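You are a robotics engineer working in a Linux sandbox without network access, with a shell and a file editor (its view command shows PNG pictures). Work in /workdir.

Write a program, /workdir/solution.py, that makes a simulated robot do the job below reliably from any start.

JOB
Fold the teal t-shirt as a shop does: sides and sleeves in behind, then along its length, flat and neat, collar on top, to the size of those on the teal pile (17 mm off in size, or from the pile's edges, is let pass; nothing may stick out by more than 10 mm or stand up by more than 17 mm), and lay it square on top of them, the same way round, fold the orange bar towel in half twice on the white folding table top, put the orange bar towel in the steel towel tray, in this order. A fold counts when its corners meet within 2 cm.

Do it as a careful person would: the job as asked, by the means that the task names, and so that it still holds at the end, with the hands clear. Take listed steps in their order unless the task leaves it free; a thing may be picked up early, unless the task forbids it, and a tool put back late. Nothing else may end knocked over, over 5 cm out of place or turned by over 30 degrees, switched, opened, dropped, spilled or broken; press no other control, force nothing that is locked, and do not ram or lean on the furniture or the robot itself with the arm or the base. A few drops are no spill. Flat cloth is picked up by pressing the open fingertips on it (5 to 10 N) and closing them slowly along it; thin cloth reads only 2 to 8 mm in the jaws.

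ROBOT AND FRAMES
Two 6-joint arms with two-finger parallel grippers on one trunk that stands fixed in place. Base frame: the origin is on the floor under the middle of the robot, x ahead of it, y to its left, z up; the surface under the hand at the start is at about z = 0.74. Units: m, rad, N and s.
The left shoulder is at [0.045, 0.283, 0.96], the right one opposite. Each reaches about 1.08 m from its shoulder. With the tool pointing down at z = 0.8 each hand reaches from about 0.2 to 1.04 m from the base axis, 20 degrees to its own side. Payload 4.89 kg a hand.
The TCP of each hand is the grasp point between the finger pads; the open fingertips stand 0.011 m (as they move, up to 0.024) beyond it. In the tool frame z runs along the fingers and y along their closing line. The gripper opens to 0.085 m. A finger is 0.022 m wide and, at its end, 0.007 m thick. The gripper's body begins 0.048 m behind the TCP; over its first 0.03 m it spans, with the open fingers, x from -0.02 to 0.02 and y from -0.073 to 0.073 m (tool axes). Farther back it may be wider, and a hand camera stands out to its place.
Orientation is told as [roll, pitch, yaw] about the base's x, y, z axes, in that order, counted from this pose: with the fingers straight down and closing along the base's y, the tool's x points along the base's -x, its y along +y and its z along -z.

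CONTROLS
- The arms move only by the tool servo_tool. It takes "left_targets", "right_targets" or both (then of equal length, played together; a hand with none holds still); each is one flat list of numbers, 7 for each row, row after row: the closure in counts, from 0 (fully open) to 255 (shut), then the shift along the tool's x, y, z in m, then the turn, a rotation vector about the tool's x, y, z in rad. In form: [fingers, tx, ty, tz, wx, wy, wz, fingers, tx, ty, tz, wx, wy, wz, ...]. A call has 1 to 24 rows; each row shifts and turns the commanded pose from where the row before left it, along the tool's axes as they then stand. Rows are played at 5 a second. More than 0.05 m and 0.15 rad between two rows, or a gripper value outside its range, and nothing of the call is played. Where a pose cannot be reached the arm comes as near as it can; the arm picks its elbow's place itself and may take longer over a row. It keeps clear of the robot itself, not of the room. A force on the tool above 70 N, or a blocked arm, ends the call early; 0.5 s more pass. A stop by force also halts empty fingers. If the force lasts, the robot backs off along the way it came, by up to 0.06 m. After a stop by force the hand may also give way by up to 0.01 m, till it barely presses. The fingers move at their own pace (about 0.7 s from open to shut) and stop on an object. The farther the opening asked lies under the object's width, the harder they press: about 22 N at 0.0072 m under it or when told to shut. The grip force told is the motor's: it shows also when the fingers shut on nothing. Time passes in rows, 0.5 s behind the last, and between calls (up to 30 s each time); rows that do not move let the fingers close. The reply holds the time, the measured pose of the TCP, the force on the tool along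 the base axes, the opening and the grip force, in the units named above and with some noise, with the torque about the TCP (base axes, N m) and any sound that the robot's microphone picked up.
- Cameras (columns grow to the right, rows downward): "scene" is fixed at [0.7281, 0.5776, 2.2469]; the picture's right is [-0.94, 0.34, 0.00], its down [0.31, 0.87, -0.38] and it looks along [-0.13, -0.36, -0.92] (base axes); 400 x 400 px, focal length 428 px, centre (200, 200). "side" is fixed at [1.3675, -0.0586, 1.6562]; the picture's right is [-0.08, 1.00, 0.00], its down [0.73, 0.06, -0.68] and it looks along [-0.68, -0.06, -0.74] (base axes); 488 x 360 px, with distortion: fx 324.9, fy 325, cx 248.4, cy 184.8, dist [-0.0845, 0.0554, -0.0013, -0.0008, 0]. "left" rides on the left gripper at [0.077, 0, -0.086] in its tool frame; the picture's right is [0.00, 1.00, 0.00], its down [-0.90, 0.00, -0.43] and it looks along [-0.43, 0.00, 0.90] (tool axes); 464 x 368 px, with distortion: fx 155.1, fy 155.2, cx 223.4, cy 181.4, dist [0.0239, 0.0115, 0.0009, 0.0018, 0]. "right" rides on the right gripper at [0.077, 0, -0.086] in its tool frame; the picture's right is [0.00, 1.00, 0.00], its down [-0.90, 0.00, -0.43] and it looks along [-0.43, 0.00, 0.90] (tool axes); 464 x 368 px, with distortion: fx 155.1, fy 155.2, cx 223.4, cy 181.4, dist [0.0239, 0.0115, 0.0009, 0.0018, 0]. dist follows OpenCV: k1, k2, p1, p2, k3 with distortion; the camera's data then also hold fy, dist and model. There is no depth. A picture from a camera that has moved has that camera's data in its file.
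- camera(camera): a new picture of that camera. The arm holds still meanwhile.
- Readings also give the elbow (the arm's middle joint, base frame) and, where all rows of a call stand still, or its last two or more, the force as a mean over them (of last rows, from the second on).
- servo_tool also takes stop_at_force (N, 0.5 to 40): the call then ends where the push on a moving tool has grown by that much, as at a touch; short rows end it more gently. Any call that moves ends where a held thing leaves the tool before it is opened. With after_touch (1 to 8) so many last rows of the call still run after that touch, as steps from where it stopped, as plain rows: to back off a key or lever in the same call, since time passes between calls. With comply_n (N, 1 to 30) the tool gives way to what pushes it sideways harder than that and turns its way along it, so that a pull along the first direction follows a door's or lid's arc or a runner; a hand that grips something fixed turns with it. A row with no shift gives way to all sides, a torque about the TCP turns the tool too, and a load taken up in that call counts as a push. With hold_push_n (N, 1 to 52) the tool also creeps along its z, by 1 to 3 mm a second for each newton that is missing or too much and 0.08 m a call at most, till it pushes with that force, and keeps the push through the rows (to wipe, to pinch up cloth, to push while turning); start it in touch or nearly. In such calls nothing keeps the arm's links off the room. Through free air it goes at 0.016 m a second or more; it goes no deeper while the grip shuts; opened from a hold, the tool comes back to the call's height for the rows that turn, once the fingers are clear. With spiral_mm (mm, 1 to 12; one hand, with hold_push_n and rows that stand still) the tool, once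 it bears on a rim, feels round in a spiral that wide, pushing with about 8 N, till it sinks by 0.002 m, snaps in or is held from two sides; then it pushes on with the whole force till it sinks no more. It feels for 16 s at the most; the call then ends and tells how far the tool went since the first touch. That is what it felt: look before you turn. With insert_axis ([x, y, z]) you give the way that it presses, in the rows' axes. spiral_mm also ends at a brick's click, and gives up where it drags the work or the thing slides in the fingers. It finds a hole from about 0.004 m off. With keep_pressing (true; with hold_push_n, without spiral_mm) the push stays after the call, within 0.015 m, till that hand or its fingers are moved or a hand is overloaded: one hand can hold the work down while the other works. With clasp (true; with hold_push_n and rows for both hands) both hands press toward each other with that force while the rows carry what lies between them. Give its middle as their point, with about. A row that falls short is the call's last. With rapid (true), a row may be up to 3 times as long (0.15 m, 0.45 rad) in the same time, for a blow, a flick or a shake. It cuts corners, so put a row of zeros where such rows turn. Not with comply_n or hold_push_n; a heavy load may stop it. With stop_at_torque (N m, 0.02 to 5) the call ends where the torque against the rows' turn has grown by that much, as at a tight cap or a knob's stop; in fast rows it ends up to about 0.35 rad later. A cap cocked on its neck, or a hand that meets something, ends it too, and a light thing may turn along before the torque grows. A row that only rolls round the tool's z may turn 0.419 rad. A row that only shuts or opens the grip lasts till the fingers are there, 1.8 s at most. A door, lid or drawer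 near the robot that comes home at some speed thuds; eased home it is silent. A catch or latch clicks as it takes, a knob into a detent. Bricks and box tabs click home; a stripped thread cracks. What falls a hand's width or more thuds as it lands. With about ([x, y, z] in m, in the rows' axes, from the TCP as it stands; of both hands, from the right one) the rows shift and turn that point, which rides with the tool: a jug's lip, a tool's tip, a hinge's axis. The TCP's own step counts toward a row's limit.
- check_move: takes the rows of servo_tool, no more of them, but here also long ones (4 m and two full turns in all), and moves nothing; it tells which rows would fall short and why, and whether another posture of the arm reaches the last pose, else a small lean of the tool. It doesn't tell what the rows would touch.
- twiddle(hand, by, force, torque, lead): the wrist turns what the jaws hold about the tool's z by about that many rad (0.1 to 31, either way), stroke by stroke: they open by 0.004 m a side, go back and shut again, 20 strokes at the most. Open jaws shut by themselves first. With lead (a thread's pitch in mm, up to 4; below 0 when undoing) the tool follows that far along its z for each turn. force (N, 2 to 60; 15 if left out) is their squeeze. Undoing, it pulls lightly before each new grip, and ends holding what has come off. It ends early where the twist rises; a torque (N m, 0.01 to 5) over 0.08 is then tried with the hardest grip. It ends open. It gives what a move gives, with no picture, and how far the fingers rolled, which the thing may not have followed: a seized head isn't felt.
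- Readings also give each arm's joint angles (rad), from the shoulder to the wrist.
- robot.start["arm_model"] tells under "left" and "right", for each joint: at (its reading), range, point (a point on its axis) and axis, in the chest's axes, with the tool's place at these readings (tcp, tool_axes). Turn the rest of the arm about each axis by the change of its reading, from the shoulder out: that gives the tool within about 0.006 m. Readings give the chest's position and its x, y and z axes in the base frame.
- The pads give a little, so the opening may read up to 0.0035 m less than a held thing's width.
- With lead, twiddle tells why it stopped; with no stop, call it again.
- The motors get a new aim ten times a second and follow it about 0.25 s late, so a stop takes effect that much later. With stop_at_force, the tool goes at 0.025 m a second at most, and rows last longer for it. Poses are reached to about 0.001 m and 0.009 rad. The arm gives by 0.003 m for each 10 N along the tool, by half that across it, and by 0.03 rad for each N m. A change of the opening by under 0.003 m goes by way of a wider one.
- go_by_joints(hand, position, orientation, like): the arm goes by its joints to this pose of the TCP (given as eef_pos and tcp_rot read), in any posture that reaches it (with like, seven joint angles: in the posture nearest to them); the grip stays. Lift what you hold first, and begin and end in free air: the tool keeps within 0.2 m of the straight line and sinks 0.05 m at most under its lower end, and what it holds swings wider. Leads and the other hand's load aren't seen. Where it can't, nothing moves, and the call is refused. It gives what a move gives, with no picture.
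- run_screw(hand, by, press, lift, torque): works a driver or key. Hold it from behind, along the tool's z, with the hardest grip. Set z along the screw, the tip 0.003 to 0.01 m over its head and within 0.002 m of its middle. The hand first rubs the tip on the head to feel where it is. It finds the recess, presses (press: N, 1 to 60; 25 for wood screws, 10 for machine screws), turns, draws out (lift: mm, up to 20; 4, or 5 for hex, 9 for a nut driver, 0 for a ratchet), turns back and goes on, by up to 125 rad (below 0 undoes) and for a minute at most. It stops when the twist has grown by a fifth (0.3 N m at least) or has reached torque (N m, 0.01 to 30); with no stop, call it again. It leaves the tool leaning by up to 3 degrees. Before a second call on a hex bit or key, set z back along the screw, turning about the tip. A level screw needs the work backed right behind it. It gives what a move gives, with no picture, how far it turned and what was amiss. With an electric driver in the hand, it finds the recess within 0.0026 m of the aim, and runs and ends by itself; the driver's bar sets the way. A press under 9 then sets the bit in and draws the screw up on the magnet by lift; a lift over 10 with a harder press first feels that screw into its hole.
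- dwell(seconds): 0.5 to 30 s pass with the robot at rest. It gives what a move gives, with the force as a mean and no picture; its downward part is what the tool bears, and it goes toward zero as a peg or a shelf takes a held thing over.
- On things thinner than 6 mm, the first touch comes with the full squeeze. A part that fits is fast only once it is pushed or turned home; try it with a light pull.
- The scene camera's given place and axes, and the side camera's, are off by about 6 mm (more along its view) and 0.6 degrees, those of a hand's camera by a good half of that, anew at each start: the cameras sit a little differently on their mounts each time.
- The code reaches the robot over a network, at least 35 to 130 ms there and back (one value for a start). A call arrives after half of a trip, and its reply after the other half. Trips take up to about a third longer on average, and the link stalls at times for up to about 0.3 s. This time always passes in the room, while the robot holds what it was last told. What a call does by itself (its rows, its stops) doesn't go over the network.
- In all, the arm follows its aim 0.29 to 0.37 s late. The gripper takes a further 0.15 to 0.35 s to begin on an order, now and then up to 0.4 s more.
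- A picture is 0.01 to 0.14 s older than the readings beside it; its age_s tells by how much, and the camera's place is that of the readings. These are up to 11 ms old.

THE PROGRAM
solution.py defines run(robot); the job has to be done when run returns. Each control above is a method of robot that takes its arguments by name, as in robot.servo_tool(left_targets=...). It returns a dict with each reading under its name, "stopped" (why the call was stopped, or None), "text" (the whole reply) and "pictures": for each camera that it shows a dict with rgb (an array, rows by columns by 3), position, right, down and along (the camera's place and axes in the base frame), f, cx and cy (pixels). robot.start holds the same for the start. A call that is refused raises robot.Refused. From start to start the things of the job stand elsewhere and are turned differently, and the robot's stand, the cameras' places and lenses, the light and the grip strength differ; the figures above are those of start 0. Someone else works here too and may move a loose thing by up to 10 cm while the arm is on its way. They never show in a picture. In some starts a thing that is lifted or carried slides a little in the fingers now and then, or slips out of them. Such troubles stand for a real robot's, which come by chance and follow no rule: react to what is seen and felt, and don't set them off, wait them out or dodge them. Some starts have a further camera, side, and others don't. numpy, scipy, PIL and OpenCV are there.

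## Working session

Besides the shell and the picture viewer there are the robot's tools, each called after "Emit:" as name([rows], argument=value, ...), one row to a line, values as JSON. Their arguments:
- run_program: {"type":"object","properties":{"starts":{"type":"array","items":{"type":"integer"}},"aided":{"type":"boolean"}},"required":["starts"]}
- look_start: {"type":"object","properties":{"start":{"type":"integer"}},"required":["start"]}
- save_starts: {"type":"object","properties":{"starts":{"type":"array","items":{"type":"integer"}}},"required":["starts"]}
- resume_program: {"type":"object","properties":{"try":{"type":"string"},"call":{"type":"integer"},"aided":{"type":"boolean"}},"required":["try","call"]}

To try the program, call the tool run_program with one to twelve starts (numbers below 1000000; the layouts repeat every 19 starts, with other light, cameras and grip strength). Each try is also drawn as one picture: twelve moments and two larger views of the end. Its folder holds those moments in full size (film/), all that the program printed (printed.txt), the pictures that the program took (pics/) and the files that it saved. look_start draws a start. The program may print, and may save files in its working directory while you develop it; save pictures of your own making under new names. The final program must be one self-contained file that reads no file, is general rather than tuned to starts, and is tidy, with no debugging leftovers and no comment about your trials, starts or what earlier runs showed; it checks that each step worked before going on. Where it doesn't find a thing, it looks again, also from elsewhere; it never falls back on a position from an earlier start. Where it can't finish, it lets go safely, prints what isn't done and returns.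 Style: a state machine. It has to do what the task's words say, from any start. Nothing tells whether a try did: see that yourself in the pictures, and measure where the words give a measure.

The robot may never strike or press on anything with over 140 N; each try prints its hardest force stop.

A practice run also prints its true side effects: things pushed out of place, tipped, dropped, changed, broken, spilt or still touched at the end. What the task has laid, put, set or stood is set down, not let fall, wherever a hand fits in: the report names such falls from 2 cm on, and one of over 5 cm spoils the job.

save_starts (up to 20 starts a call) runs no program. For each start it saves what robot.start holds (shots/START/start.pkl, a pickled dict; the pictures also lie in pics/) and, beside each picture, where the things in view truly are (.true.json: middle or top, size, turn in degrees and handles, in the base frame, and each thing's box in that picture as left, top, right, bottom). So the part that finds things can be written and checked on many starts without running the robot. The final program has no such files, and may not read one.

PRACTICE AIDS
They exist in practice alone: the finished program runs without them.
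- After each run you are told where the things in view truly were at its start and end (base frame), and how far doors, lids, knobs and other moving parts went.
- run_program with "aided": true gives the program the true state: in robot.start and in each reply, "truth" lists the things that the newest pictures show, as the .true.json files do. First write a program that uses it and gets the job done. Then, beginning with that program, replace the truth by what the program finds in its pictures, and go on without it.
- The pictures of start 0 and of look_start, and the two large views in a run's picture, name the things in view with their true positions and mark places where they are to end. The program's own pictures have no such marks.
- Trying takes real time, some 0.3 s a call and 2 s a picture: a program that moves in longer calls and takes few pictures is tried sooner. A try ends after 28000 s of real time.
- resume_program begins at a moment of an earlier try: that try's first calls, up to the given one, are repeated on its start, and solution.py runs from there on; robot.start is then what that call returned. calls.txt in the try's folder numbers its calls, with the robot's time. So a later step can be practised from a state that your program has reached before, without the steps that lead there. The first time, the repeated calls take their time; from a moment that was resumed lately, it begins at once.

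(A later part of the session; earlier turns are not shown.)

```bash
cd /workdir && ls && ls dev && wc -l solution.py dev/motion.py dev/vision.py dev/job.py dev/log.py && tail -30 solution.py
```

```text
dev
log.txt
pics
runs
shots
solution.py
start0
all_sc.png
all_sd.png
at.py
build.py
cs.py
dry.py
dryall.sh
e1.py
e2.py
e3.py
e4.py
e5.py
e6.py
e7.py
job.py
job_v1.py
kin.py
lay.py
lg.sh
lib0.py
lib1.py
log.py
m.png
m2.png
mock.py
mont.py
motion.py
motion_v1.py
o.png
o0.png
o1.png
p1.py
p2.py
p3.py
st.sh
t1.py
t2.py
t3.py
t4.py
t5.py
t6.py
tag.py
tmpl.py
util.py
v1.py
v2.py
v3.py
v4.py
v5.py
v6.py
v7.py
vision.py
vision_old.py
vision_v1.py
vw.py
x1.py
x2.py
x3.py
  1155 solution.py
   273 dev/motion.py
   208 dev/vision.py
   574 dev/job.py
    93 dev/log.py
  2303 total


def instrument(state):
    name = state.name.lower()

    def after(s, out):
        AFTER.get(name, lambda s: None)(s)
        if HOOK[0]: HOOK[0](state.name, s)
    spy(Job, name, after, lambda s: note(state.name, "t=%.1f" % s.arms.reply["time"]))


def run(robot):
    V.update(VARIANTS.get(robot.start["left_eef_pos"][0]) or {}); note(V)
    globals().update({k: v for k, v in V.items() if k.isupper()})
    HOOK[0] = robot.hook if type(robot).__name__ == "Mock" else None
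    if not globals().get("READY"):
        globals()["READY"] = True
        prepare()
        for state in State:
            if state is not State.DONE: instrument(state)
    job = Job(robot)
    job.work()
    note("END", job.undone, "t=%.1f real=%.0f" % (job.arms.reply["time"], time.time() - T0))


def prepare():
    pass


VARIANTS = {0.6623: {'PEEL': 0.0}, 0.5551: {'PEEL': 0.0}, 0.5261: {'PEEL': 0.0}, 0.6322: {'PEEL': 0.0}, 0.5241: {'PEEL': 0.0}, 0.5601: {'PEEL': 0.0}, 0.6243: {'PEEL': 0.15}, 0.6016: {'PEEL': 0.15}, 0.6837: {'PEEL': 0.15}, 0.6411: {'PEEL': 0.15}, 0.5591: {'PEEL': 0.15}, 0.5401: {'PEEL': 0.15}}
```

```bash
cd /workdir && cat dev/motion.py
```

```text
from collections import Counter
from contextlib import suppress
from enum import Enum, auto
from typing import NamedTuple

import cv2
import numpy as np
from scipy.optimize import least_squares
from scipy.spatial import cKDTree
from scipy.spatial.transform import Rotation

HANDS = ("left", "right")
SIDE = {"left": 1.0, "right": -1.0}
UP = np.array([0.0, 0.0, 1.0])
TOOL_DOWN = np.diag([-1.0, 1.0, -1.0])
TABLE = 0.74
HOVER = 0.87
TIP = 0.024
OPEN_TIP_RISE = 0.013
OPEN = 0.085
RADII = np.array([0.055, 0.06, 0.04, 0.042, 0.042, 0.042, 0.03, 0.028, 0.012])
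CLEARANCE = np.where(np.minimum.outer(np.arange(9), np.arange(9)) >= 4, 0.036, 0.05)
YAW, LEAN, WIDTH, FIRM = 3, slice(4, 6), 6, 7


def unit(v):
    return v / np.maximum(np.linalg.norm(v, axis=-1, keepdims=True), 1e-9)


def heading(v):
    return float(np.arctan2(v[1], v[0]))


def direction(angle):
    return np.array([np.cos(angle), np.sin(angle)])


def leftward(v):
    return np.array([-v[1], v[0]])


def wrap(angle, period=2 * np.pi):
    return (angle + period / 2) % period - period / 2


def other(hand):
    return HANDS[hand == "left"]


def hand_for(xy):
    return HANDS[int(xy[1] < 0)]


def closing_yaw(line, near=0.0):
    """The yaw nearest to near at which the fingers close along line."""
    return near + wrap(heading(line) - np.pi / 2 - near, np.pi)


def pose(xy, z, yaw, width, lean=(0.0, 0.0), firm=0.0):
    """Fingertips, yaw, the wrist's lean (rad, toward x and y), opening, and how firmly to keep that lean."""
    return np.array([xy[0], xy[1], z, yaw, lean[0], lean[1], width, firm], float)


def tilting(lean):
    return Rotation.from_rotvec(np.cross(UP, np.insert(lean, 2, 0.0, axis=-1)))


def tool_axes(poses):
    return (tilting(poses[..., LEAN]) * Rotation.from_rotvec(poses[..., YAW, None] * UP)).as_matrix() @ TOOL_DOWN


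def posture(hand, tip, axes):
    """Capsules round an arm's links, its spare reach, and how near its wrist is to locking."""
    base = np.array([0.06, 0.42 * SIDE[hand], 0.96])
    upper, fore = 0.425, 0.392
    tx, ty, tz = axes[..., 0], axes[..., 1], axes[..., 2]
    wrist = tip - 0.266 * tz
    d = wrist - base
    swing = np.arctan2(d[:, 1], d[:, 0]) + SIDE[hand] * np.arcsin(np.minimum(0.134 / np.hypot(d[:, 0], d[:, 1]), 1))
    ahead = np.stack([np.cos(swing), np.sin(swing), 0 * swing], -1)
    inward = SIDE[hand] * np.cross(ahead, UP)
    link = unit(SIDE[hand] * np.cross(inward, tz))
    end = wrist - 0.1 * link
    out, high = ((end - base) * ahead).sum(-1), end[:, 2] - base[2]
    span = np.hypot(out, high)
    rise = np.arctan2(high, out) + np.arccos(np.clip((span ** 2 + upper ** 2 - fore ** 2) / (2 * span * upper), -1, 1))
    elbow = base + upper * (np.cos(rise)[:, None] * ahead + np.sin(rise)[:, None] * UP)
    knuckle = tip - 0.1 * tz
    links = [(base + 0.138 * inward, elbow + 0.138 * inward), (elbow + 0.02 * inward, elbow + 0.15 * inward),
             (elbow + 0.007 * inward, end - 0.127 * inward), (end - 0.147 * inward, end), (end - 0.02 * link, wrist),
             (wrist - 0.025 * tz, tip - 0.11 * tz), (knuckle - 0.04 * ty, knuckle + 0.04 * ty),
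             (tip - 0.12 * tz, tip - 0.115 * tz + 0.077 * tx), (knuckle, tip - 0.012 * tz)]
    spare = np.minimum(upper + fore - span, span - 0.22)
    return np.stack([np.stack(ends, 1) for ends in links], 1), spare, np.abs((inward * tz).sum(-1))


def gaps(one, two):
    """Distances between all capsules of two arms, row by row."""
    p, u = one[:, :, None, 0], one[:, :, None, 1] - one[:, :, None, 0]
    q, v = two[:, None, :, 0], two[:, None, :, 1] - two[:, None, :, 0]
    w = p - q
    a, b, c, d, e = (u * u).sum(-1), (u * v).sum(-1), (v * v).sum(-1), (u * w).sum(-1), (v * w).sum(-1)
    s = np.clip((b * e - c * d) / np.maximum(a * c - b * b, 1e-12), 0, 1)
    t = np.clip((b * s + e) / c, 0, 1)
    s = np.clip((b * t - d) / a, 0, 1)
    return np.linalg.norm(w + s[..., None] * u - t[..., None] * v, axis=-1) - RADII[:, None] - RADII


def shortfalls(paths, most_lean):
    """Row by row, by how many metres the arms miss their reach, their clearances and the allowed lean."""
    misses, capsules = [], []
    for hand in HANDS:
        path = paths[hand]
        arm, spare, locking = posture(hand, path[:, :3], tool_axes(path))
        lowest = (arm[:, 5:8, :, 2].min(-1) - RADII[5:8]).min(-1)
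        misses += [0.014 - spare, 0.1 * (locking - 0.92), path[:, 2] + 0.005 - lowest,
                   0.2 * (np.linalg.norm(path[:, LEAN], axis=1) - most_lean)]
        capsules.append(arm)
    misses.append(np.linalg.norm(np.maximum(CLEARANCE - gaps(*capsules), 0), axis=(1, 2)))
    return np.maximum(np.stack(misses, 1), 0)


def interpolate(start, goals, step):
    """Both hands' poses row by row through their goals; a hand with fewer goals waits."""
    paths = {hand: [start[hand]] for hand in HANDS}
    for k in range(max(map(len, goals.values()))):
        legs = {}
        for hand in HANDS:
            here = paths[hand][-1]
            legs[hand] = (here, goals[hand][k] if k < len(goals.get(hand, ())) else here)
        rows = max(max(np.linalg.norm(b[:3] - a[:3]) / step, np.linalg.norm(b[3:6] - a[3:6]) / 0.14, 1)
                   for a, b in legs.values())
        for hand, (a, b) in legs.items():
            paths[hand] += list(np.linspace(a, b, int(np.ceil(rows - 1e-6)) + 1)[1:])
    return {hand: np.array(path) for hand, path in paths.items()}


class Plan:
    """A move through goals in which the wrists lean just enough to reach and to keep clear of each other."""

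    def __init__(self, start, goals, step=0.045, most_lean=0.9):
        self.hands, self.most_lean = list(goals), most_lean
        self.paths = self.wished = interpolate(start, goals, step)
        self.cost = 0.0
        if self.shortfall() > 0:
            rows = len(self.wished["left"]) - 1
            self.shape = (rows, len(self.hands), 2)
            fit = least_squares(self.strain, np.zeros(np.prod(self.shape)), self.slopes, max_nfev=40, ftol=1e-3)
            self.paths, self.cost = self.leaned(fit.x), fit.cost
        self.feasible = self.shortfall() < 0.004

    def shortfall(self):
        return shortfalls(self.paths, self.most_lean)[1:].max()

    def leaned(self, x):
        paths = {hand: path.copy() for hand, path in self.wished.items()}
        for i, hand in enumerate(self.hands):
            paths[hand][1:, LEAN] += x.reshape(self.shape)[:, i]
        return paths

    def row_strain(self, x):
        parts = [400 * shortfalls(self.leaned(x), self.most_lean)[1:]]
        for i, hand in enumerate(self.hands):
            extra, wished = x.reshape(self.shape)[:, i], self.wished[hand][1:]
            along_jaws = (extra * direction(wished[:, YAW] + np.pi / 2).T).sum(1)
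            parts += [extra * (1 + 7 * wished[:, FIRM, None] ** 3), (60 * wished[:, FIRM] ** 3 * along_jaws)[:, None]]
        return np.hstack(parts)

    def strain(self, x):
        return np.concatenate([self.row_strain(x).ravel(), 4 * np.diff(x.reshape(self.shape), axis=0, prepend=0).ravel()])

    def slopes(self, x):
        rows, width = self.shape[0], 2 * self.shape[1]
        here = self.row_strain(x)
        slopes = np.zeros((rows, here.shape[1], rows, width))
        for k in range(width):
            nudged = x.copy()
            nudged[k::width] += 1e-5
            slopes[np.arange(rows), :, np.arange(rows), k] = (self.row_strain(nudged) - here) / 1e-5
        return np.vstack([slopes.reshape(here.size, x.size), 4 * (np.eye(x.size) - np.eye(x.size, k=-width))])

    def end(self):
        return {hand: path[-1] for hand, path in self.paths.items()}


class Trouble(Exception):
    """A step did not go as planned."""


class Arms:
    """Keeps the commanded pose of both hands and turns paths into servo rows."""

    def __init__(self, robot):
        self.robot, self.reply, self.at = robot, robot.start, {}
        for hand in HANDS:
            self.at[hand] = pose((0, 0), 0, 0, 0 if self.reply[hand + "_grip_force"] > 5 else self.width(hand))
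            self.at[hand] = self.measured(hand)

    def width(self, hand):
        return self.reply[hand + "_grip_width"]

    def squeeze(self, hand):
        return self.reply[hand + "_grip_force"]

    def push(self, hand):
        return self.reply[hand + "_wrist_force"][2]

    def measured(self, hand):
        axes = Rotation.from_euler("xyz", self.reply[hand + "_tcp_rot"]).as_matrix() @ TOOL_DOWN
        tip = np.array(self.reply[hand + "_eef_pos"]) + TIP * axes[:, 2]
        lean = -unit(axes[:2, 2]) * np.arccos(np.clip(-axes[2, 2], -1, 1))
        yaw = heading(-(tilting(lean).inv().as_matrix() @ axes)[:, 0])
        return pose(tip, tip[2], yaw, self.at[hand][WIDTH], lean)

    def play(self, paths, **options):
        """Plays paths that begin at the commanded pose; returns whether they were played to the end."""
        fine = interpolate(self.at, {hand: list(path[1:]) for hand, path in paths.items()}, 0.046)
        rows = {}
        for hand in paths:
            axes = tool_axes(fine[hand])
            back = axes[:-1].transpose(0, 2, 1)
            shifts = (back @ np.diff(fine[hand][:, :3] - TIP * axes[..., 2], axis=0)[..., None])[..., 0]
            closure = np.clip(255 * (1 - fine[hand][1:, WIDTH] / OPEN), 0, 255)
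            rows[hand] = np.column_stack([closure, shifts, Rotation.from_matrix(back @ axes[1:]).as_rotvec()]).round(6)
        count = len(fine["left"]) - 1
        for first in range(0, count, 24):
            targets = {hand + "_targets": rows[hand][first:first + 24].ravel().tolist() for hand in paths}
            self.reply = self.robot.servo_tool(**targets, **options)
            cut_short = bool(self.reply["stopped"]) or "out of reach" in self.reply["text"]
            for hand in paths:
                self.at[hand] = fine[hand][min(first + 24, count)].copy()
                if cut_short:
                    self.at[hand] = self.measured(hand)
                elif "hold_push_n" in options:
                    self.at[hand][2] = self.measured(hand)[2] - 0.0003 * max(self.push(hand), 0)
            if cut_short:
                return False
        return True

    def go(self, goals, step=0.045, most_lean=0.9, **options):
        """Moves through the goals; open hands go on when cloth that they merely brushed is told to have left them."""
        for _ in range(3):
            plan = Plan(self.at, goals, step, most_lean)
            if not plan.feasible:
                raise Trouble("a move is out of reach")
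            if self.play({hand: plan.paths[hand] for hand in goals}, **options):
                return
            if "left the tool" not in (self.reply["stopped"] or "") or any(self.at[hand][WIDTH] == 0 for hand in goals):
                break
        raise Trouble(self.reply["stopped"] or "a move fell short")

    def changed(self, hand, by=(0, 0, 0), width=None):
        """The hand's commanded pose, shifted or with another opening."""
        new = self.at[hand].copy()
        new[:3] += by
        new[WIDTH] = new[WIDTH] if width is None else width
        return new

    def raised(self, hand):
        """The hand's commanded pose, lifted clear of all that lies on the table."""
        return self.changed(hand, UP * max(0, HOVER - self.at[hand][2]))

    def picture(self, camera):
        self.reply = {**self.reply, **self.robot.camera(camera=camera)}
        return self.reply["pictures"][camera]

    def dwell(self, seconds=0.5):
        self.reply = self.robot.dwell(seconds=seconds)

    def park(self, hands=HANDS):
        goals = {hand: [self.raised(hand), pose((0.45, 0.5 * SIDE[hand]), 1.02, 0, OPEN)] for hand in hands}
        if any(np.abs(goals[hand][1] - self.at[hand]).max() > 0.01 for hand in hands):
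            self.go(goals)
```

```bash
cd /workdir && sed -n 1,420p dev/job.py
```

```text
class Eyes:
    """Looks at the table with the hand cameras."""

    def __init__(self, arms):
        self.arms, self.overviews, self.last_cloth = arms, 0, None

    def overview(self):
        """The whole table, each time from other places."""
        x = (0.65, 0.57, 0.72)[self.overviews % 3]
        self.overviews += 1
        pictures = []
        for y in (0.45, 0.15):
            self.arms.go({hand: [pose((x, y * SIDE[hand]), 1.18, -SIDE[hand] * np.pi / 2, OPEN)] for hand in HANDS})
            pictures += [self.arms.picture(hand) for hand in HANDS]
        self.arms.park()
        return TopView(pictures, (0.65, 0), np.array([0.47, 0.82]), 0.755, 0.004)

    def views(self, centre, z, height, half=0.34, pixel=0.001):
        """Two views with the hand turned by half a turn between them, so that the camera's mounting error cancels."""
        hand, views = hand_for(centre), []
        self.arms.park([other(hand)])
        for yaw in sorted((-np.pi / 2, np.pi / 2), key=lambda yaw: abs(yaw - self.arms.at[hand][YAW])):
            goal = pose(centre + direction(yaw) * (0.077 - 0.13 * height), z + height - 0.11, yaw, OPEN)
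            while goal[0] > 0.5 and posture(hand, goal[None, :3], tool_axes(goal[None]))[1] < 0.02:
                goal[0] -= 0.01
            self.arms.go({hand: [self.arms.raised(hand), goal]})
            views.append(TopView([self.arms.picture(hand)], centre, half, z, pixel))
        return views

    def cloth(self, centre, colour, z, height, apart=None):
        """The outline of the cloth near centre, leaving out what lies in the polygon apart."""
        for _ in range(3):
            blobs = [min(view.blobs(colour, apart), key=lambda blob: np.linalg.norm(blob.centre - centre), default=None)
                     for view in self.views(centre, z, height)]
            if not all(blobs):
                break
            centre = np.mean([blob.centre for blob in blobs], axis=0)
            if all(blob.whole for blob in blobs):
                points = np.vstack([blob.points[::3] - blob.centre + centre for blob in blobs])
                self.last_cloth = points, colour, apart
                return points
            height = min(height + 0.12, 0.56)
        raise Trouble(f"the {colour} cloth is not in view")

    def cloth_shift(self, hands):
        """How far the edges that the hands now see lie from the outline of the cloth that was looked at last."""
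        points, colour, apart = self.last_cloth
        view = TopView([self.arms.picture(hand) for hand in hands], points.mean(0), 0.4, TABLE + 0.005, 0.002)
        edge = [point for blob in view.blobs(colour, apart) for point in blob.edge]
        return np.percentile(cKDTree(points).query(edge)[0], 70) if edge else np.inf

    def pile(self, near):
        one, two = (view.fit_pile(near.headings(6)) for view in self.views(near.origin, PILE_TOP - 0.01, 0.29, 0.27, 0.002))
        if not (one and two and one.agrees(two, 0.025)):
            raise Trouble("the pile is not in view")
        return one.halfway(two)

    def tray(self, near):
        one, two = (view.find_tray(near.headings(3)) for view in self.views(near.origin, RIM_TOP - 0.005, 0.3, 0.27, 0.002))
        if not (one and two and one.agrees(two, 0.025)):
            raise Trouble("the tray is not in view")
        return one.halfway(two)

    def glance_at_pile(self, hand, near):
        """The pile as seen past the shirt that hangs from the hand, from its fold end and its sides."""
        blobs = TopView([self.arms.picture(hand)], near.origin, 0.27, PILE_TOP - 0.01, 0.002, blind=50).blobs("teal")
        edge = largest(blobs).edge if blobs else []
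        if len(edge) < 60:
            return None
        local = near.to_local(edge)
        fit = Fit(edge, 1.04 * PILE_SHAPE, near.angle, near.point(local[:, 0].min() + PILE_SIZE[0] / 2, local[:, 1].mean()))
        return fit if fit.typical < 0.005 else None

    def glance_at_tray(self, hand, near):
        return TopView([self.arms.picture(hand)], near.origin, 0.27, RIM_TOP - 0.005, 0.002).find_tray(near.headings(3))


class Bite(NamedTuple):
    """How to pinch: the opening, the cloth's thickness under the fingers, the push, and what the jaws should then read."""
    opening: float
    thickness: float
    push: float
    least: float
    most: float


def along_path(spots, way, path):
    """Goals for shut hands, from their spots through a path of (shift along way, height over the table)."""
    return {hand: [pose(xy + shift * way, TABLE + z, yaw, 0) for shift, z in path] for hand, (xy, yaw) in spots.items()}


class Fingers:
    """What the hands do with cloth."""

    def __init__(self, arms):
        self.arms, self.taken, self.way = arms, {}, None

    def hover(self, spots, opening, way, lean=0.0):
        """Brings the open hands over their spots, each a point and a yaw; way points from the cloth's bulk to them."""
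        self.taken, self.way = spots, way
        self.arms.go({hand: [self.arms.raised(hand), pose(xy, HOVER, yaw, opening, lean * way),
                             pose(xy, TABLE + 0.03, yaw, opening, lean * way, firm=1)] for hand, (xy, yaw) in spots.items()})

    def lower(self, hands, z):
        self.arms.go({hand: [self.arms.changed(hand, (z - self.arms.at[hand][2]) * UP)] for hand in hands}, step=0.011)

    def rub(self, openings, push, drift):
        """Moves the fingertips slowly along the cloth to new openings; the hand drifts by that share of a finger's way."""
        rows = {}
        for hand, opening in openings.items():
            start = self.arms.at[hand][WIDTH]
            widths = [start] * 2 + list(np.linspace(start, opening, 7)) + [opening]
            shifts = [drift * (start - width) / 2 + (0.0004 * (row % 2), 0) for row, width in enumerate(widths)]
            rows[hand] = [self.arms.at[hand]] + [self.arms.changed(hand, np.append(shift, 0), width)
                                                 for shift, width in zip(shifts, widths)]
        self.arms.play(rows, hold_push_n=push)

    def set_openings(self, *openings):
        self.arms.play({hand: [self.arms.at[hand]] + [self.arms.changed(hand, width=row[hand]) for row in openings]
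                        for hand in openings[0]})

    def shut(self, hands, bite):
        """Shuts the fingers; those that stop on loose cloth before they squeeze it bite again."""
        self.set_openings(dict.fromkeys(hands, 0))
        for _ in range(2):
            loose = [hand for hand in hands if self.arms.squeeze(hand) < 14 or self.arms.width(hand) > bite.most]
            if loose:
                self.set_openings({hand: self.arms.width(hand) + 0.004 for hand in loose}, dict.fromkeys(loose, 0))

    def pinch(self, hands, bite, drift=0.0):
        """Pinches up the cloth; a hand that gets too little tries wider, one that gets a wad spreads it and tries narrower."""
        above, drift = {hand: self.arms.at[hand].copy() for hand in hands}, drift * self.way
        for _ in range(3):
            self.lower(hands, TABLE + bite.thickness)
            self.rub(dict.fromkeys(hands, 0.016), bite.push, drift)
            self.shut(hands, bite)
            hands = [hand for hand in hands if not bite.least <= self.arms.width(hand) <= bite.most]
            if not hands:
                return
            wads = [hand for hand in hands if self.arms.width(hand) > bite.most]
            self.set_openings(dict.fromkeys(hands, 0.016))
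            if wads:
                self.rub({hand: above[hand][WIDTH] + 0.008 for hand in wads}, bite.push / 2, drift)
            for hand in hands:
                above[hand][WIDTH] += -0.006 if hand in wads else 0.008
            self.arms.go({hand: [self.arms.changed(hand, 0.004 * UP), self.arms.changed(hand, 0.025 * UP), above[hand]]
                          for hand in hands})
        raise Trouble("the fingers get no good hold of the cloth")

    def carry(self, goals, step=0.033, most_lean=0.9):
        """Moves with cloth in the hands and makes sure that it is still there."""
        self.arms.go(goals, step, most_lean)
        if any(self.arms.width(hand) < 0.001 for hand in goals):
            raise Trouble("the cloth slipped out")

    def let_go(self, hands, width, drift=(0, 0)):
        self.set_openings(dict.fromkeys(hands, width))
        goals = {}
        for hand in hands:
            out = np.append(drift, 0) - 0.035 * tool_axes(self.arms.at[hand])[:, 2]
            goals[hand] = [self.arms.changed(hand, out), self.arms.changed(hand, out + 0.06 * UP)]
        self.arms.go(goals, step=0.025)

    def put_back(self):
        """Lays what hangs from the hands back on the table, trailing behind them, and lets go."""
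        hands, goals = [hand for hand in HANDS if self.arms.at[hand][WIDTH] < 0.02], {}
        for hand in hands:
            (xy, yaw), here = self.taken[hand], self.arms.at[hand]
            drop = here[2] - TABLE - 0.03
            if drop > 0.1 or (drop > 0.02 and np.linalg.norm(here[:2] - xy) < 0.15):
                goals[hand] = [pose(xy - drop / 2 * self.way, here[2], yaw, 0), pose(xy + drop / 2 * self.way, TABLE + 0.03, yaw, 0)]
        if goals:
            with suppress(Trouble):
                self.arms.go(goals, 0.033)
        if hands:
            self.let_go(hands, 0.025)

    def share_out(self, points, way, path):
        """Gives each hand the point that suits the two arms best, and from there the path of (shift along way, height)."""
        yaw, options = closing_yaw(way), []
        for hands in (HANDS, HANDS[::-1]):
            spots = {hand: (xy, yaw) for hand, xy in zip(hands, points)}
            goals = along_path(spots, way, path)
            down = Plan(self.arms.at, {hand: [pose(xy, HOVER, yaw, 0), pose(xy, TABLE, yaw, 0, firm=1)]
                                       for hand, xy in zip(hands, points)})
            travel = sum(np.linalg.norm(xy - self.arms.at[hand][:2]) for hand, xy in zip(hands, points))
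            options.append((down.cost + Plan(down.end(), goals, 0.033).cost + 1e-3 * travel, spots, goals))
        return min(options, key=lambda option: option[0])[1:]

    def pat(self, hand, points, yaw, z):
        """Presses the open fingertips down to the height z at each point in turn."""
        z -= OPEN_TIP_RISE
        self.arms.go({hand: [self.arms.raised(hand), pose(points[0], HOVER, yaw, OPEN)]})
        self.arms.go({hand: [pose(xy, z + above, yaw, OPEN, firm=1) for xy in points
                             for above in (0.045, 0.045, 0.012, 0.003, 0, 0, 0.045)]})


SIDE_GRIPS = (0.04, 0.385)
FIRST_CREASE = (0.084, 0.083)
FIRST_LIFT = 0.105
STRIP_WIDTH = 0.165
WAIST = 0.216
WAIST_GRIPS = (0.045, -0.055)
EARLY = 0.08
PEEL = 0.0
CARRY = 0.033
PRE_TURN = 14.5
MOST_LEAN = 0.7
SIDE_BITE = Bite(0.038, 0.002, 6, 0.0024, 0.007)
WAIST_BITE = Bite(0.05, 0.005, 6, 0.0045, 0.0105)
PACKET_BITE = Bite(0.056, 0.012, 4, 0.0045, 0.014)
TOWEL_BITE = Bite(0.045, 0.002, 6, 0.0012, 0.005)
HALF_TOWEL_BITE = Bite(0.05, 0.003, 5, 0.002, 0.006)
RIDGE_BITE = Bite(0.05, 0.012, 4, 0.003, 0.0075)
QUARTER_TOWEL_BITE = Bite(0.052, 0.007, 4, 0.003, 0.0075)
PATS = [(0.013, -0.03), (0.013, -0.01), (0.013, 0.01), (0.013, 0.03), (0.038, 0.023), (0.038, 0), (0.038, -0.023),
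        (0.07, -0.03), (0.07, 0.03), (0.095, 0), (0.115, 0.03), (0.115, -0.03),
        (0.14, 0), (0.16, -0.03), (0.16, 0.03), (0.19, 0.03), (0.19, -0.03)]
MOST_VISITS = 9
MOST_RECOVERIES = 4
SHIRT_SLACK = 0.017
CORNER_SLACK = 0.02


def waist_spots(shirt, along, near):
    """Each hand's point and yaw on a line across the shirt."""
    side = SIDE[near] * np.sign(shirt.across[1])
    return {hand: (shirt.point(along, side * across), closing_yaw(shirt.along, -SIDE[hand] * np.pi / 2))
            for hand, across in zip((near, other(near)), WAIST_GRIPS)}


class Slope:
    """The line down which the hanging shirt is laid on the pile, collar end first.

    Where the far hand cannot reach its foot, that hand lets go early; if that is not enough, the slope ends short
    and the near hand draws the shirt on.
    """

    def __init__(self, pile, near):
        self.pile, self.near = pile, near
        for miss in np.arange(0, 0.25, 0.01):
            self.early, self.short = min(miss, EARLY), max(0, miss - EARLY)
            poses = self.poses(self.early, self.short)
            if Plan(poses, {hand: [poses[hand]] * 4 for hand in HANDS}, most_lean=MOST_LEAN).shortfall() < 0.002:
                return
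        raise Trouble("the pile is out of reach")

    def poses(self, back, short):
        """Both hands, so far back from the foot of a slope that ends so far short."""
        foot = waist_spots(self.pile, 0.032 - PILE_SIZE[0] / 2, self.near)[self.near][0]
        across = self.pile.to_local(foot)[1]
        grip = Place(foot - short * unit(foot - self.pile.origin), self.pile.angle + PRE_TURN * short * across)
        z = PILE_TOP + 0.035 + max(back / 4, 1.025 * back - 0.0155)
        spots = waist_spots(Place(grip.point(0, -across), grip.angle), back, self.near)
        return {hand: pose(xy, z, yaw, 0) for hand, (xy, yaw) in spots.items()}


class State(Enum):
    FIND_THINGS = auto()
    INSPECT_SHIRT = auto()
    FOLD_FIRST_SIDE = auto()
    FOLD_SECOND_SIDE = auto()
    LIFT_STRIP = auto()
    LIFT_PACKET = auto()
    LAY_SHIRT = auto()
    INSPECT_STACK = auto()
    PAT_STACK = auto()
    INSPECT_TOWEL = auto()
    SLIDE_TOWEL = auto()
    FOLD_TOWEL_ONCE = auto()
    FOLD_TOWEL_TWICE = auto()
    LIFT_TOWEL = auto()
    LAY_TOWEL = auto()
    INSPECT_TRAY = auto()
    RECOVER = auto()
    DONE = auto()


class Job:
    """The state machine: each state is the method of its name, and returns the next state."""

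    def __init__(self, robot):
        self.arms, self.refused = Arms(robot), robot.Refused
        self.eyes, self.fingers = Eyes(self.arms), Fingers(self.arms)
        self.pile = self.tray = self.shirt = self.stack = self.towel = self.near = self.far = None
        self.look_at = self.look_height = self.towel_at = None
        self.folded_side, self.crease = 0, np.array([-1.0, 0.0])
        self.shirt_laid = self.patted = self.towel_laid = False
        self.undone = {"shirt": "the shirt is not folded and on the pile", "folds": "the towel is not folded twice",
                       "tray": "the towel is not in the tray"}
        self.towel_begun = False

    def work(self):
        state, visits = State.FIND_THINGS, Counter()
        while state is not State.DONE and visits[state] < (MOST_RECOVERIES if state is State.RECOVER else MOST_VISITS):
            visits[state] += 1
            try:
                state = getattr(self, state.name.lower())()
            except (Trouble, self.refused) as trouble:
                print(f"{state.name}: {trouble}")
                state = State.RECOVER
        for step in (self.fingers.put_back, self.arms.park):
            with suppress(Trouble, self.refused):
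                step()
        print("Not done: " + "; ".join(self.undone.values()) if self.undone else "Done.")

    def recover(self):
        self.fingers.put_back()
        self.arms.park()
        return State.FIND_THINGS

    def find_things(self):
        """Finds on the whole table what is still needed, and tells where to go on."""
        view = self.eyes.overview()
        self.tray = view.find_tray(np.radians(np.arange(-90, 90, 4)))
        towels = view.blobs("orange")
        if not self.shirt_laid:
            self.pile = view.find_pile(np.radians(np.arange(-90, 90, 9)))
        if not (self.pile and self.tray and towels):
            raise Trouble("the pile, the tray or the towel is not in view")
        self.near = hand_for(self.pile.origin)
        self.far, self.towel_at = other(self.near), largest(towels).centre
        if self.towel_laid and np.linalg.norm(self.towel_at - self.tray.origin) < 0.15:
            return State.INSPECT_TRAY
        if self.towel_begun:
            return self.look(State.INSPECT_TOWEL, self.towel_at, 0.38)
        shirts = [blob for blob in view.blobs("teal", self.round_pile()) if blob.area > 0.02]
        if shirts:
            return self.look(State.INSPECT_SHIRT, largest(shirts).centre, 0.52)
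        if not self.shirt_laid:
            raise Trouble("the shirt is not in view")
        return State.INSPECT_STACK

    def look(self, state, centre, height):
        """Goes on to an inspection that looks at centre from that height."""
        self.look_at, self.look_height = centre, height
        return state

    def round_pile(self):
        return self.pile.to_base(box_shape(PILE_SIZE + 0.035))

    def inspect_shirt(self):
        """Tells from the outline how far the shirt is folded."""
        points = self.eyes.cloth(self.look_at, "teal", TABLE + 0.005, self.look_height, self.round_pile())
        angles = [self.shirt.angle] if self.shirt else np.arange(4) * np.pi / 2
        stages = [(State.FOLD_FIRST_SIDE, 0, shirt_shape(FLAT_SIDE, FLAT_SIDE)),
                  (State.FOLD_SECOND_SIDE, 1, shirt_shape(FOLDED_SIDE, FLAT_SIDE)),
                  (State.FOLD_SECOND_SIDE, -1, shirt_shape(FLAT_SIDE, FOLDED_SIDE)),
                  (State.LIFT_STRIP, 0, shirt_shape(FOLDED_SIDE, FOLDED_SIDE)), (State.LIFT_PACKET, 0, 1.04 * PILE_SHAPE)]
        fits = [best_fit(points, shape, angles) for _, _, shape in stages]
        best = int(np.argmin([fit.error for fit in fits]))
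        if fits[best].error > 0.014:
            raise Trouble("the shirt lies in no known shape")
        self.shirt, (state, self.folded_side, _) = fits[best], stages[best]
        return state

    def approach(self, spots, opening, way, lean=0.0):
        """Goes to the spots and makes sure that the cloth is still there."""
        self.fingers.hover(spots, opening, way, lean)
        if self.eyes.cloth_shift(spots) > 0.014:
            raise Trouble("the cloth is no longer where it was")

    def fold_under(self, points, way, path, bite):
        """Lifts the cloth at two points of the crease till the flap hangs, and lays it down over the flap."""
        self.arms.park()
        spots, goals = self.fingers.share_out(points, way, path)
        self.approach(spots, bite.opening, way)
        self.fingers.pinch(HANDS, bite)
        self.fingers.carry(goals)
        self.fingers.let_go(HANDS, 0.02, 0.01 * way)

    def fold_first_side(self):
        """The lift is so low that the sleeve's tip doubles back and cannot stick out on the other side."""
        side = -np.sign(self.shirt.across @ (self.pile.origin - self.shirt.origin))
        points = [self.shirt.point(along, side * across) for along, across in zip(SIDE_GRIPS, FIRST_CREASE)]
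        path = [(-0.02, 0.07), (-0.07, FIRST_LIFT), (FIRST_LIFT - 0.1, 0.035), (FIRST_LIFT - 0.07, 0.03)]
        self.fold_under(points, side * self.shirt.across, path, SIDE_BITE)
        return self.look(State.INSPECT_SHIRT, self.shirt.point(0.22, side * 0.03), 0.42)

    def fold_second_side(self):
        """Swings the second crease up about the first one, which stays where it is."""
        side, ridge = self.folded_side, SIDE_BITE.opening / 2
        edge = self.shirt.edge(1, side * FOLDED_SIDE[0][1], (0.03, 0.4))
        points = [self.shirt.point(along, edge(along) - side * STRIP_WIDTH) for along in SIDE_GRIPS]
        path = [(STRIP_WIDTH - ridge) * direction(angle) - (STRIP_WIDTH, 0) for angle in np.radians([22, 45, 68, 90])]
        path += [(-ridge - 0.02, 0.033), (-ridge + 0.002, 0.03)]
        self.fold_under(points, -side * self.shirt.across, path, SIDE_BITE)
        return self.look(State.INSPECT_SHIRT, self.shirt.point(0.22, 0), 0.3)

    def aim_at_pile(self):
        self.pile = self.eyes.pile(self.pile)
        self.arms.park()
        if self.pile.along @ self.shirt.along < 0:
            raise Trouble("the shirt lies the other way round than the pile")

    def lift_strip(self):
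        """Lifts the shirt by its waist, so that it hangs in half."""
        self.aim_at_pile()
        spots = waist_spots(self.shirt, WAIST, self.near)
        self.approach(spots, WAIST_BITE.opening, -self.shirt.along)
        self.fingers.pinch(HANDS, WAIST_BITE)
        self.fingers.carry(along_path(spots, self.shirt.along, [(PEEL, 0.22), (PEEL, 0.29)]), CARRY)
        return State.LAY_SHIRT

    def lift_packet(self):
        """Takes up a shirt that was put back folded, by its last crease."""
        self.aim_at_pile()
        spots = waist_spots(self.shirt, 0.018 - PILE_SIZE[0] / 2, self.near)
        self.approach(spots, PACKET_BITE.opening, -self.shirt.along)
        self.fingers.pinch(HANDS, PACKET_BITE, drift=-1)
        self.fingers.carry(along_path(spots, self.shirt.along, [(0.02, 0.06), (0.1, 0.29)]), CARRY)
        return State.LAY_SHIRT

    def lay_shirt(self):
        """Brings the shirt to the pile, makes sure that the pile is still there, and lays the shirt on it."""
        slope, near, far = Slope(self.pile, self.near), self.near, self.far
        early, short = slope.early, slope.short
        top = slope.poses(0.225, short)
```

```bash
cd /workdir && sed -n 420,580p dev/job.py
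```

```text
        top = slope.poses(0.225, short)
        for back in (0, 0.06):
            self.fingers.carry({hand: [top[hand] + pose(back * self.pile.along, 0, 0, 0)] for hand in HANDS}, CARRY)
            seen = self.eyes.glance_at_pile(near, self.pile)
            if seen:
                break
        if not seen:
            raise Trouble("the pile is no longer in view")
        if not seen.agrees(self.pile, 0.022):
            self.pile = seen
            return State.LAY_SHIRT
        if back:
            self.fingers.carry({hand: [top[hand]] for hand in HANDS}, CARRY)
        self.fingers.carry({hand: [slope.poses(back, short)[hand] for back in (max(early, 0.02), early)] for hand in HANDS},
                           0.025, MOST_LEAN + 0.05)
        self.shirt_laid, self.patted = True, False
        if early:
            self.fingers.let_go([far], 0.025)
            self.arms.go({far: [self.arms.changed(far, (-0.1, 0.15 * SIDE[far], 0.03))]})
            self.fingers.carry({near: [slope.poses(*at)[near] for at in ((min(early, 0.02), short), (0, short), (0, 0))]}, 0.015)
        self.fingers.let_go([near] if early else HANDS, 0.025, -0.01 * self.pile.along)
        return State.INSPECT_STACK

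    def inspect_stack(self):
        """Measures the shirt against the pile's edges."""
        self.stack = self.pile.to_local(self.eyes.cloth(self.pile.origin, "teal", PILE_TOP + 0.016, 0.28))
        low, high = np.percentile(self.stack, (1, 99), axis=0)
        off = np.abs([low + PILE_SIZE / 2, high - PILE_SIZE / 2, high - low - PILE_SIZE]).max()
        if off > 0.06:
            raise Trouble("the shirt does not lie on the pile")
        if not self.patted:
            return State.PAT_STACK
        self.tick("shirt", off <= SHIRT_SLACK, f"the shirt lies {1000 * off:.0f} mm off the pile's size or edges")
        self.towel_begun = True
        return self.look(State.INSPECT_TOWEL, self.towel_at, 0.38)

    def tick(self, step, good, flaw):
        self.undone[step] = flaw
        if good:
            del self.undone[step]

    def pat_stack(self):
        """Pats the shirt flat, from its last crease to its collar."""
        along, across = self.stack.T
        end = np.percentile(along, 5)
        sides = across[np.abs(along - end - 0.04) < 0.02]
        crease = Place(self.pile.point(end, (sides.min() + sides.max()) / 2), self.pile.angle)
        self.fingers.pat(self.near, crease.to_base(np.array(PATS)), closing_yaw(crease.across), PILE_TOP + 0.005)
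        self.patted = True
        return State.INSPECT_STACK

    def inspect_towel(self):
        """Tells from the outline how far the towel is folded."""
        points = self.eyes.cloth(self.look_at, "orange", TABLE + 0.003, self.look_height)
        stages = [(State.FOLD_TOWEL_ONCE, (1, 1)), (State.FOLD_TOWEL_TWICE, (1, 0.5)), (State.LIFT_TOWEL, (0.5, 0.5))]
        fits = [best_fit(points, box_shape(TOWEL_SIZE * share), np.radians([0, 45, 90, -45])) for _, share in stages]
        best = int(np.argmin([fit.error for fit in fits]))
        self.towel, state = fits[best], stages[best][0]
        if self.towel.error > 0.014:
            raise Trouble("the towel lies in no known shape")
        if state is State.FOLD_TOWEL_ONCE and np.linalg.norm(self.towel.origin - self.folding_place()) > 0.05:
            return State.SLIDE_TOWEL
        if state is State.LIFT_TOWEL:
            self.tick("folds", self.towel.worst < CORNER_SLACK, "the towel's corners do not meet")
        return state

    def folding_place(self):
        return np.array([0.63, 0.08 * SIDE[self.far]])

    def slide_towel(self):
        """Draws the flat towel over the table to where both hands reach it."""
        hand, shift = hand_for(self.towel.origin), self.folding_place() - self.towel.origin
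        self.approach({hand: (self.towel.origin + 0.105 * unit(shift), closing_yaw(leftward(shift)))}, OPEN, unit(shift))
        self.fingers.lower([hand], TABLE - 0.007)
        self.arms.play({hand: [self.arms.at[hand]] * 6}, hold_push_n=4)
        self.arms.go({hand: [self.arms.changed(hand, np.append(shift, 0))]}, step=0.025, hold_push_n=4)
        return self.look(State.INSPECT_TOWEL, self.folding_place(), 0.38)

    def fold_towel_once(self):
        way = self.towel.across * np.sign(self.towel.across[1]) * SIDE[self.near]
        path = [(0, 0.08), (-0.06, 0.145), (0.06, 0.04), (0.09, 0.03)]
        self.fold_under([self.towel.point(along, 0) for along in (-0.145, 0.145)], way, path, TOWEL_BITE)
        return self.look(State.INSPECT_TOWEL, self.towel.origin + 0.035 * way, 0.28)

    def fold_towel_twice(self):
        """One hand pinches both layers at the first crease and raises a ridge across the middle, which the other takes."""
        self.arms.park()
        towel, near, far = self.towel, self.near, self.far
        self.crease = way = -towel.along * np.sign(towel.along[0])
        first_crease = towel.across * np.sign(towel.across[1]) * SIDE[near]
        spots = {hand: (towel.origin + first_crease * across, closing_yaw(way, -SIDE[hand] * np.pi / 2))
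                 for hand, across in ((near, TOWEL_SIZE[1] / 4 - 0.01), (far, 0.02 - TOWEL_SIZE[1] / 4))}
        self.approach(spots, HALF_TOWEL_BITE.opening, way)
        self.fingers.pinch([near], HALF_TOWEL_BITE)
        self.fingers.carry({near: [self.arms.changed(near, 0.02 * UP)]}, 0.011)
        self.fingers.lower([far], TABLE + RIDGE_BITE.thickness)
        self.fingers.shut([far], RIDGE_BITE)
        if not RIDGE_BITE.least <= self.arms.width(far) <= RIDGE_BITE.most:
            raise Trouble("the second hand does not hold both layers")
        self.fingers.carry(along_path(spots, way, [(0, 0.06), (0, 0.1), (-0.07, 0.185), (0.08, 0.04), (0.11, 0.03)]))
        self.fingers.let_go(HANDS, 0.025, 0.01 * way)
        return self.look(State.INSPECT_TOWEL, towel.origin + 0.05 * way, 0.25)

    def lift_towel(self):
        """Takes the towel by its last crease, so that it hangs folded."""
        hand, towel = self.near, self.towel
        self.tray = self.eyes.tray(self.tray)
        self.crease = way = towel.along * np.sign(towel.along @ self.crease)
        spots = {hand: (towel.origin + way * (TOWEL_SIZE[0] / 4 - 0.014), closing_yaw(way, SIDE[hand] * np.pi / 2))}
        self.approach(spots, QUARTER_TOWEL_BITE.opening, way, lean=0.1)
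        self.fingers.pinch([hand], QUARTER_TOWEL_BITE, drift=-1)
        self.fingers.carry(along_path(spots, -way, [(0.018, 0.045), (0.038, 0.08), (0.078, 0.19)]), 0.025)
        return State.LAY_TOWEL

    def lay_towel(self):
        """Brings the towel to the tray, makes sure that the tray is still there, and lays the towel in, loose end first."""
        hand, tray = self.near, self.tray
        yaw, turn = self.fingers.taken[hand][1], wrap(tray.angle - self.towel.angle, np.pi)
        if abs(yaw + turn) > 2.3:
            turn -= np.pi * np.sign(turn)
        way = turning(turn) @ self.crease

        def over(shift, z):
            return pose(tray.origin + shift * way, TABLE + z, yaw + turn, 0)

        for shift, z in ((-0.14, 0.19), (-0.03, 0.27)):
            self.fingers.carry({hand: [over(shift, z)]})
            seen = self.eyes.glance_at_tray(hand, tray)
            if seen:
                break
        if not seen:
            raise Trouble("the tray is no longer in view")
        if not seen.agrees(tray, 0.016):
            self.tray = seen
            return State.LAY_TOWEL
        path = [(-0.14, 0.19), (-0.14, 0.145), (-0.08, 0.135), (0.03, 0.04), (0.055, 0.025)]
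        self.fingers.carry({hand: [over(shift, z) for shift, z in path]}, 0.025)
        self.towel_laid, self.crease = True, way
        self.fingers.let_go([hand], 0.035)
        return State.INSPECT_TRAY

    def inspect_tray(self):
        """Makes sure that the towel lies inside the rim, still folded."""
        self.tray = tray = self.eyes.tray(self.tray)
        points = self.eyes.cloth(tray.origin, "orange", TABLE + 0.008, 0.25)
        towel = best_fit(points, box_shape(TOWEL_SIZE / 2), tray.angle + np.radians([0, 45, 90, -45]))
        inside = (np.abs(tray.to_local(points)) < TRAY_RIM / 2).all()
        self.tick("tray", inside, "the towel lies over the tray's rim")
        if towel.worst > CORNER_SLACK:
            self.undone["folds"] = "the towel's corners do not meet"
        return State.DONE


def run(robot):
    Job(robot).work()
```

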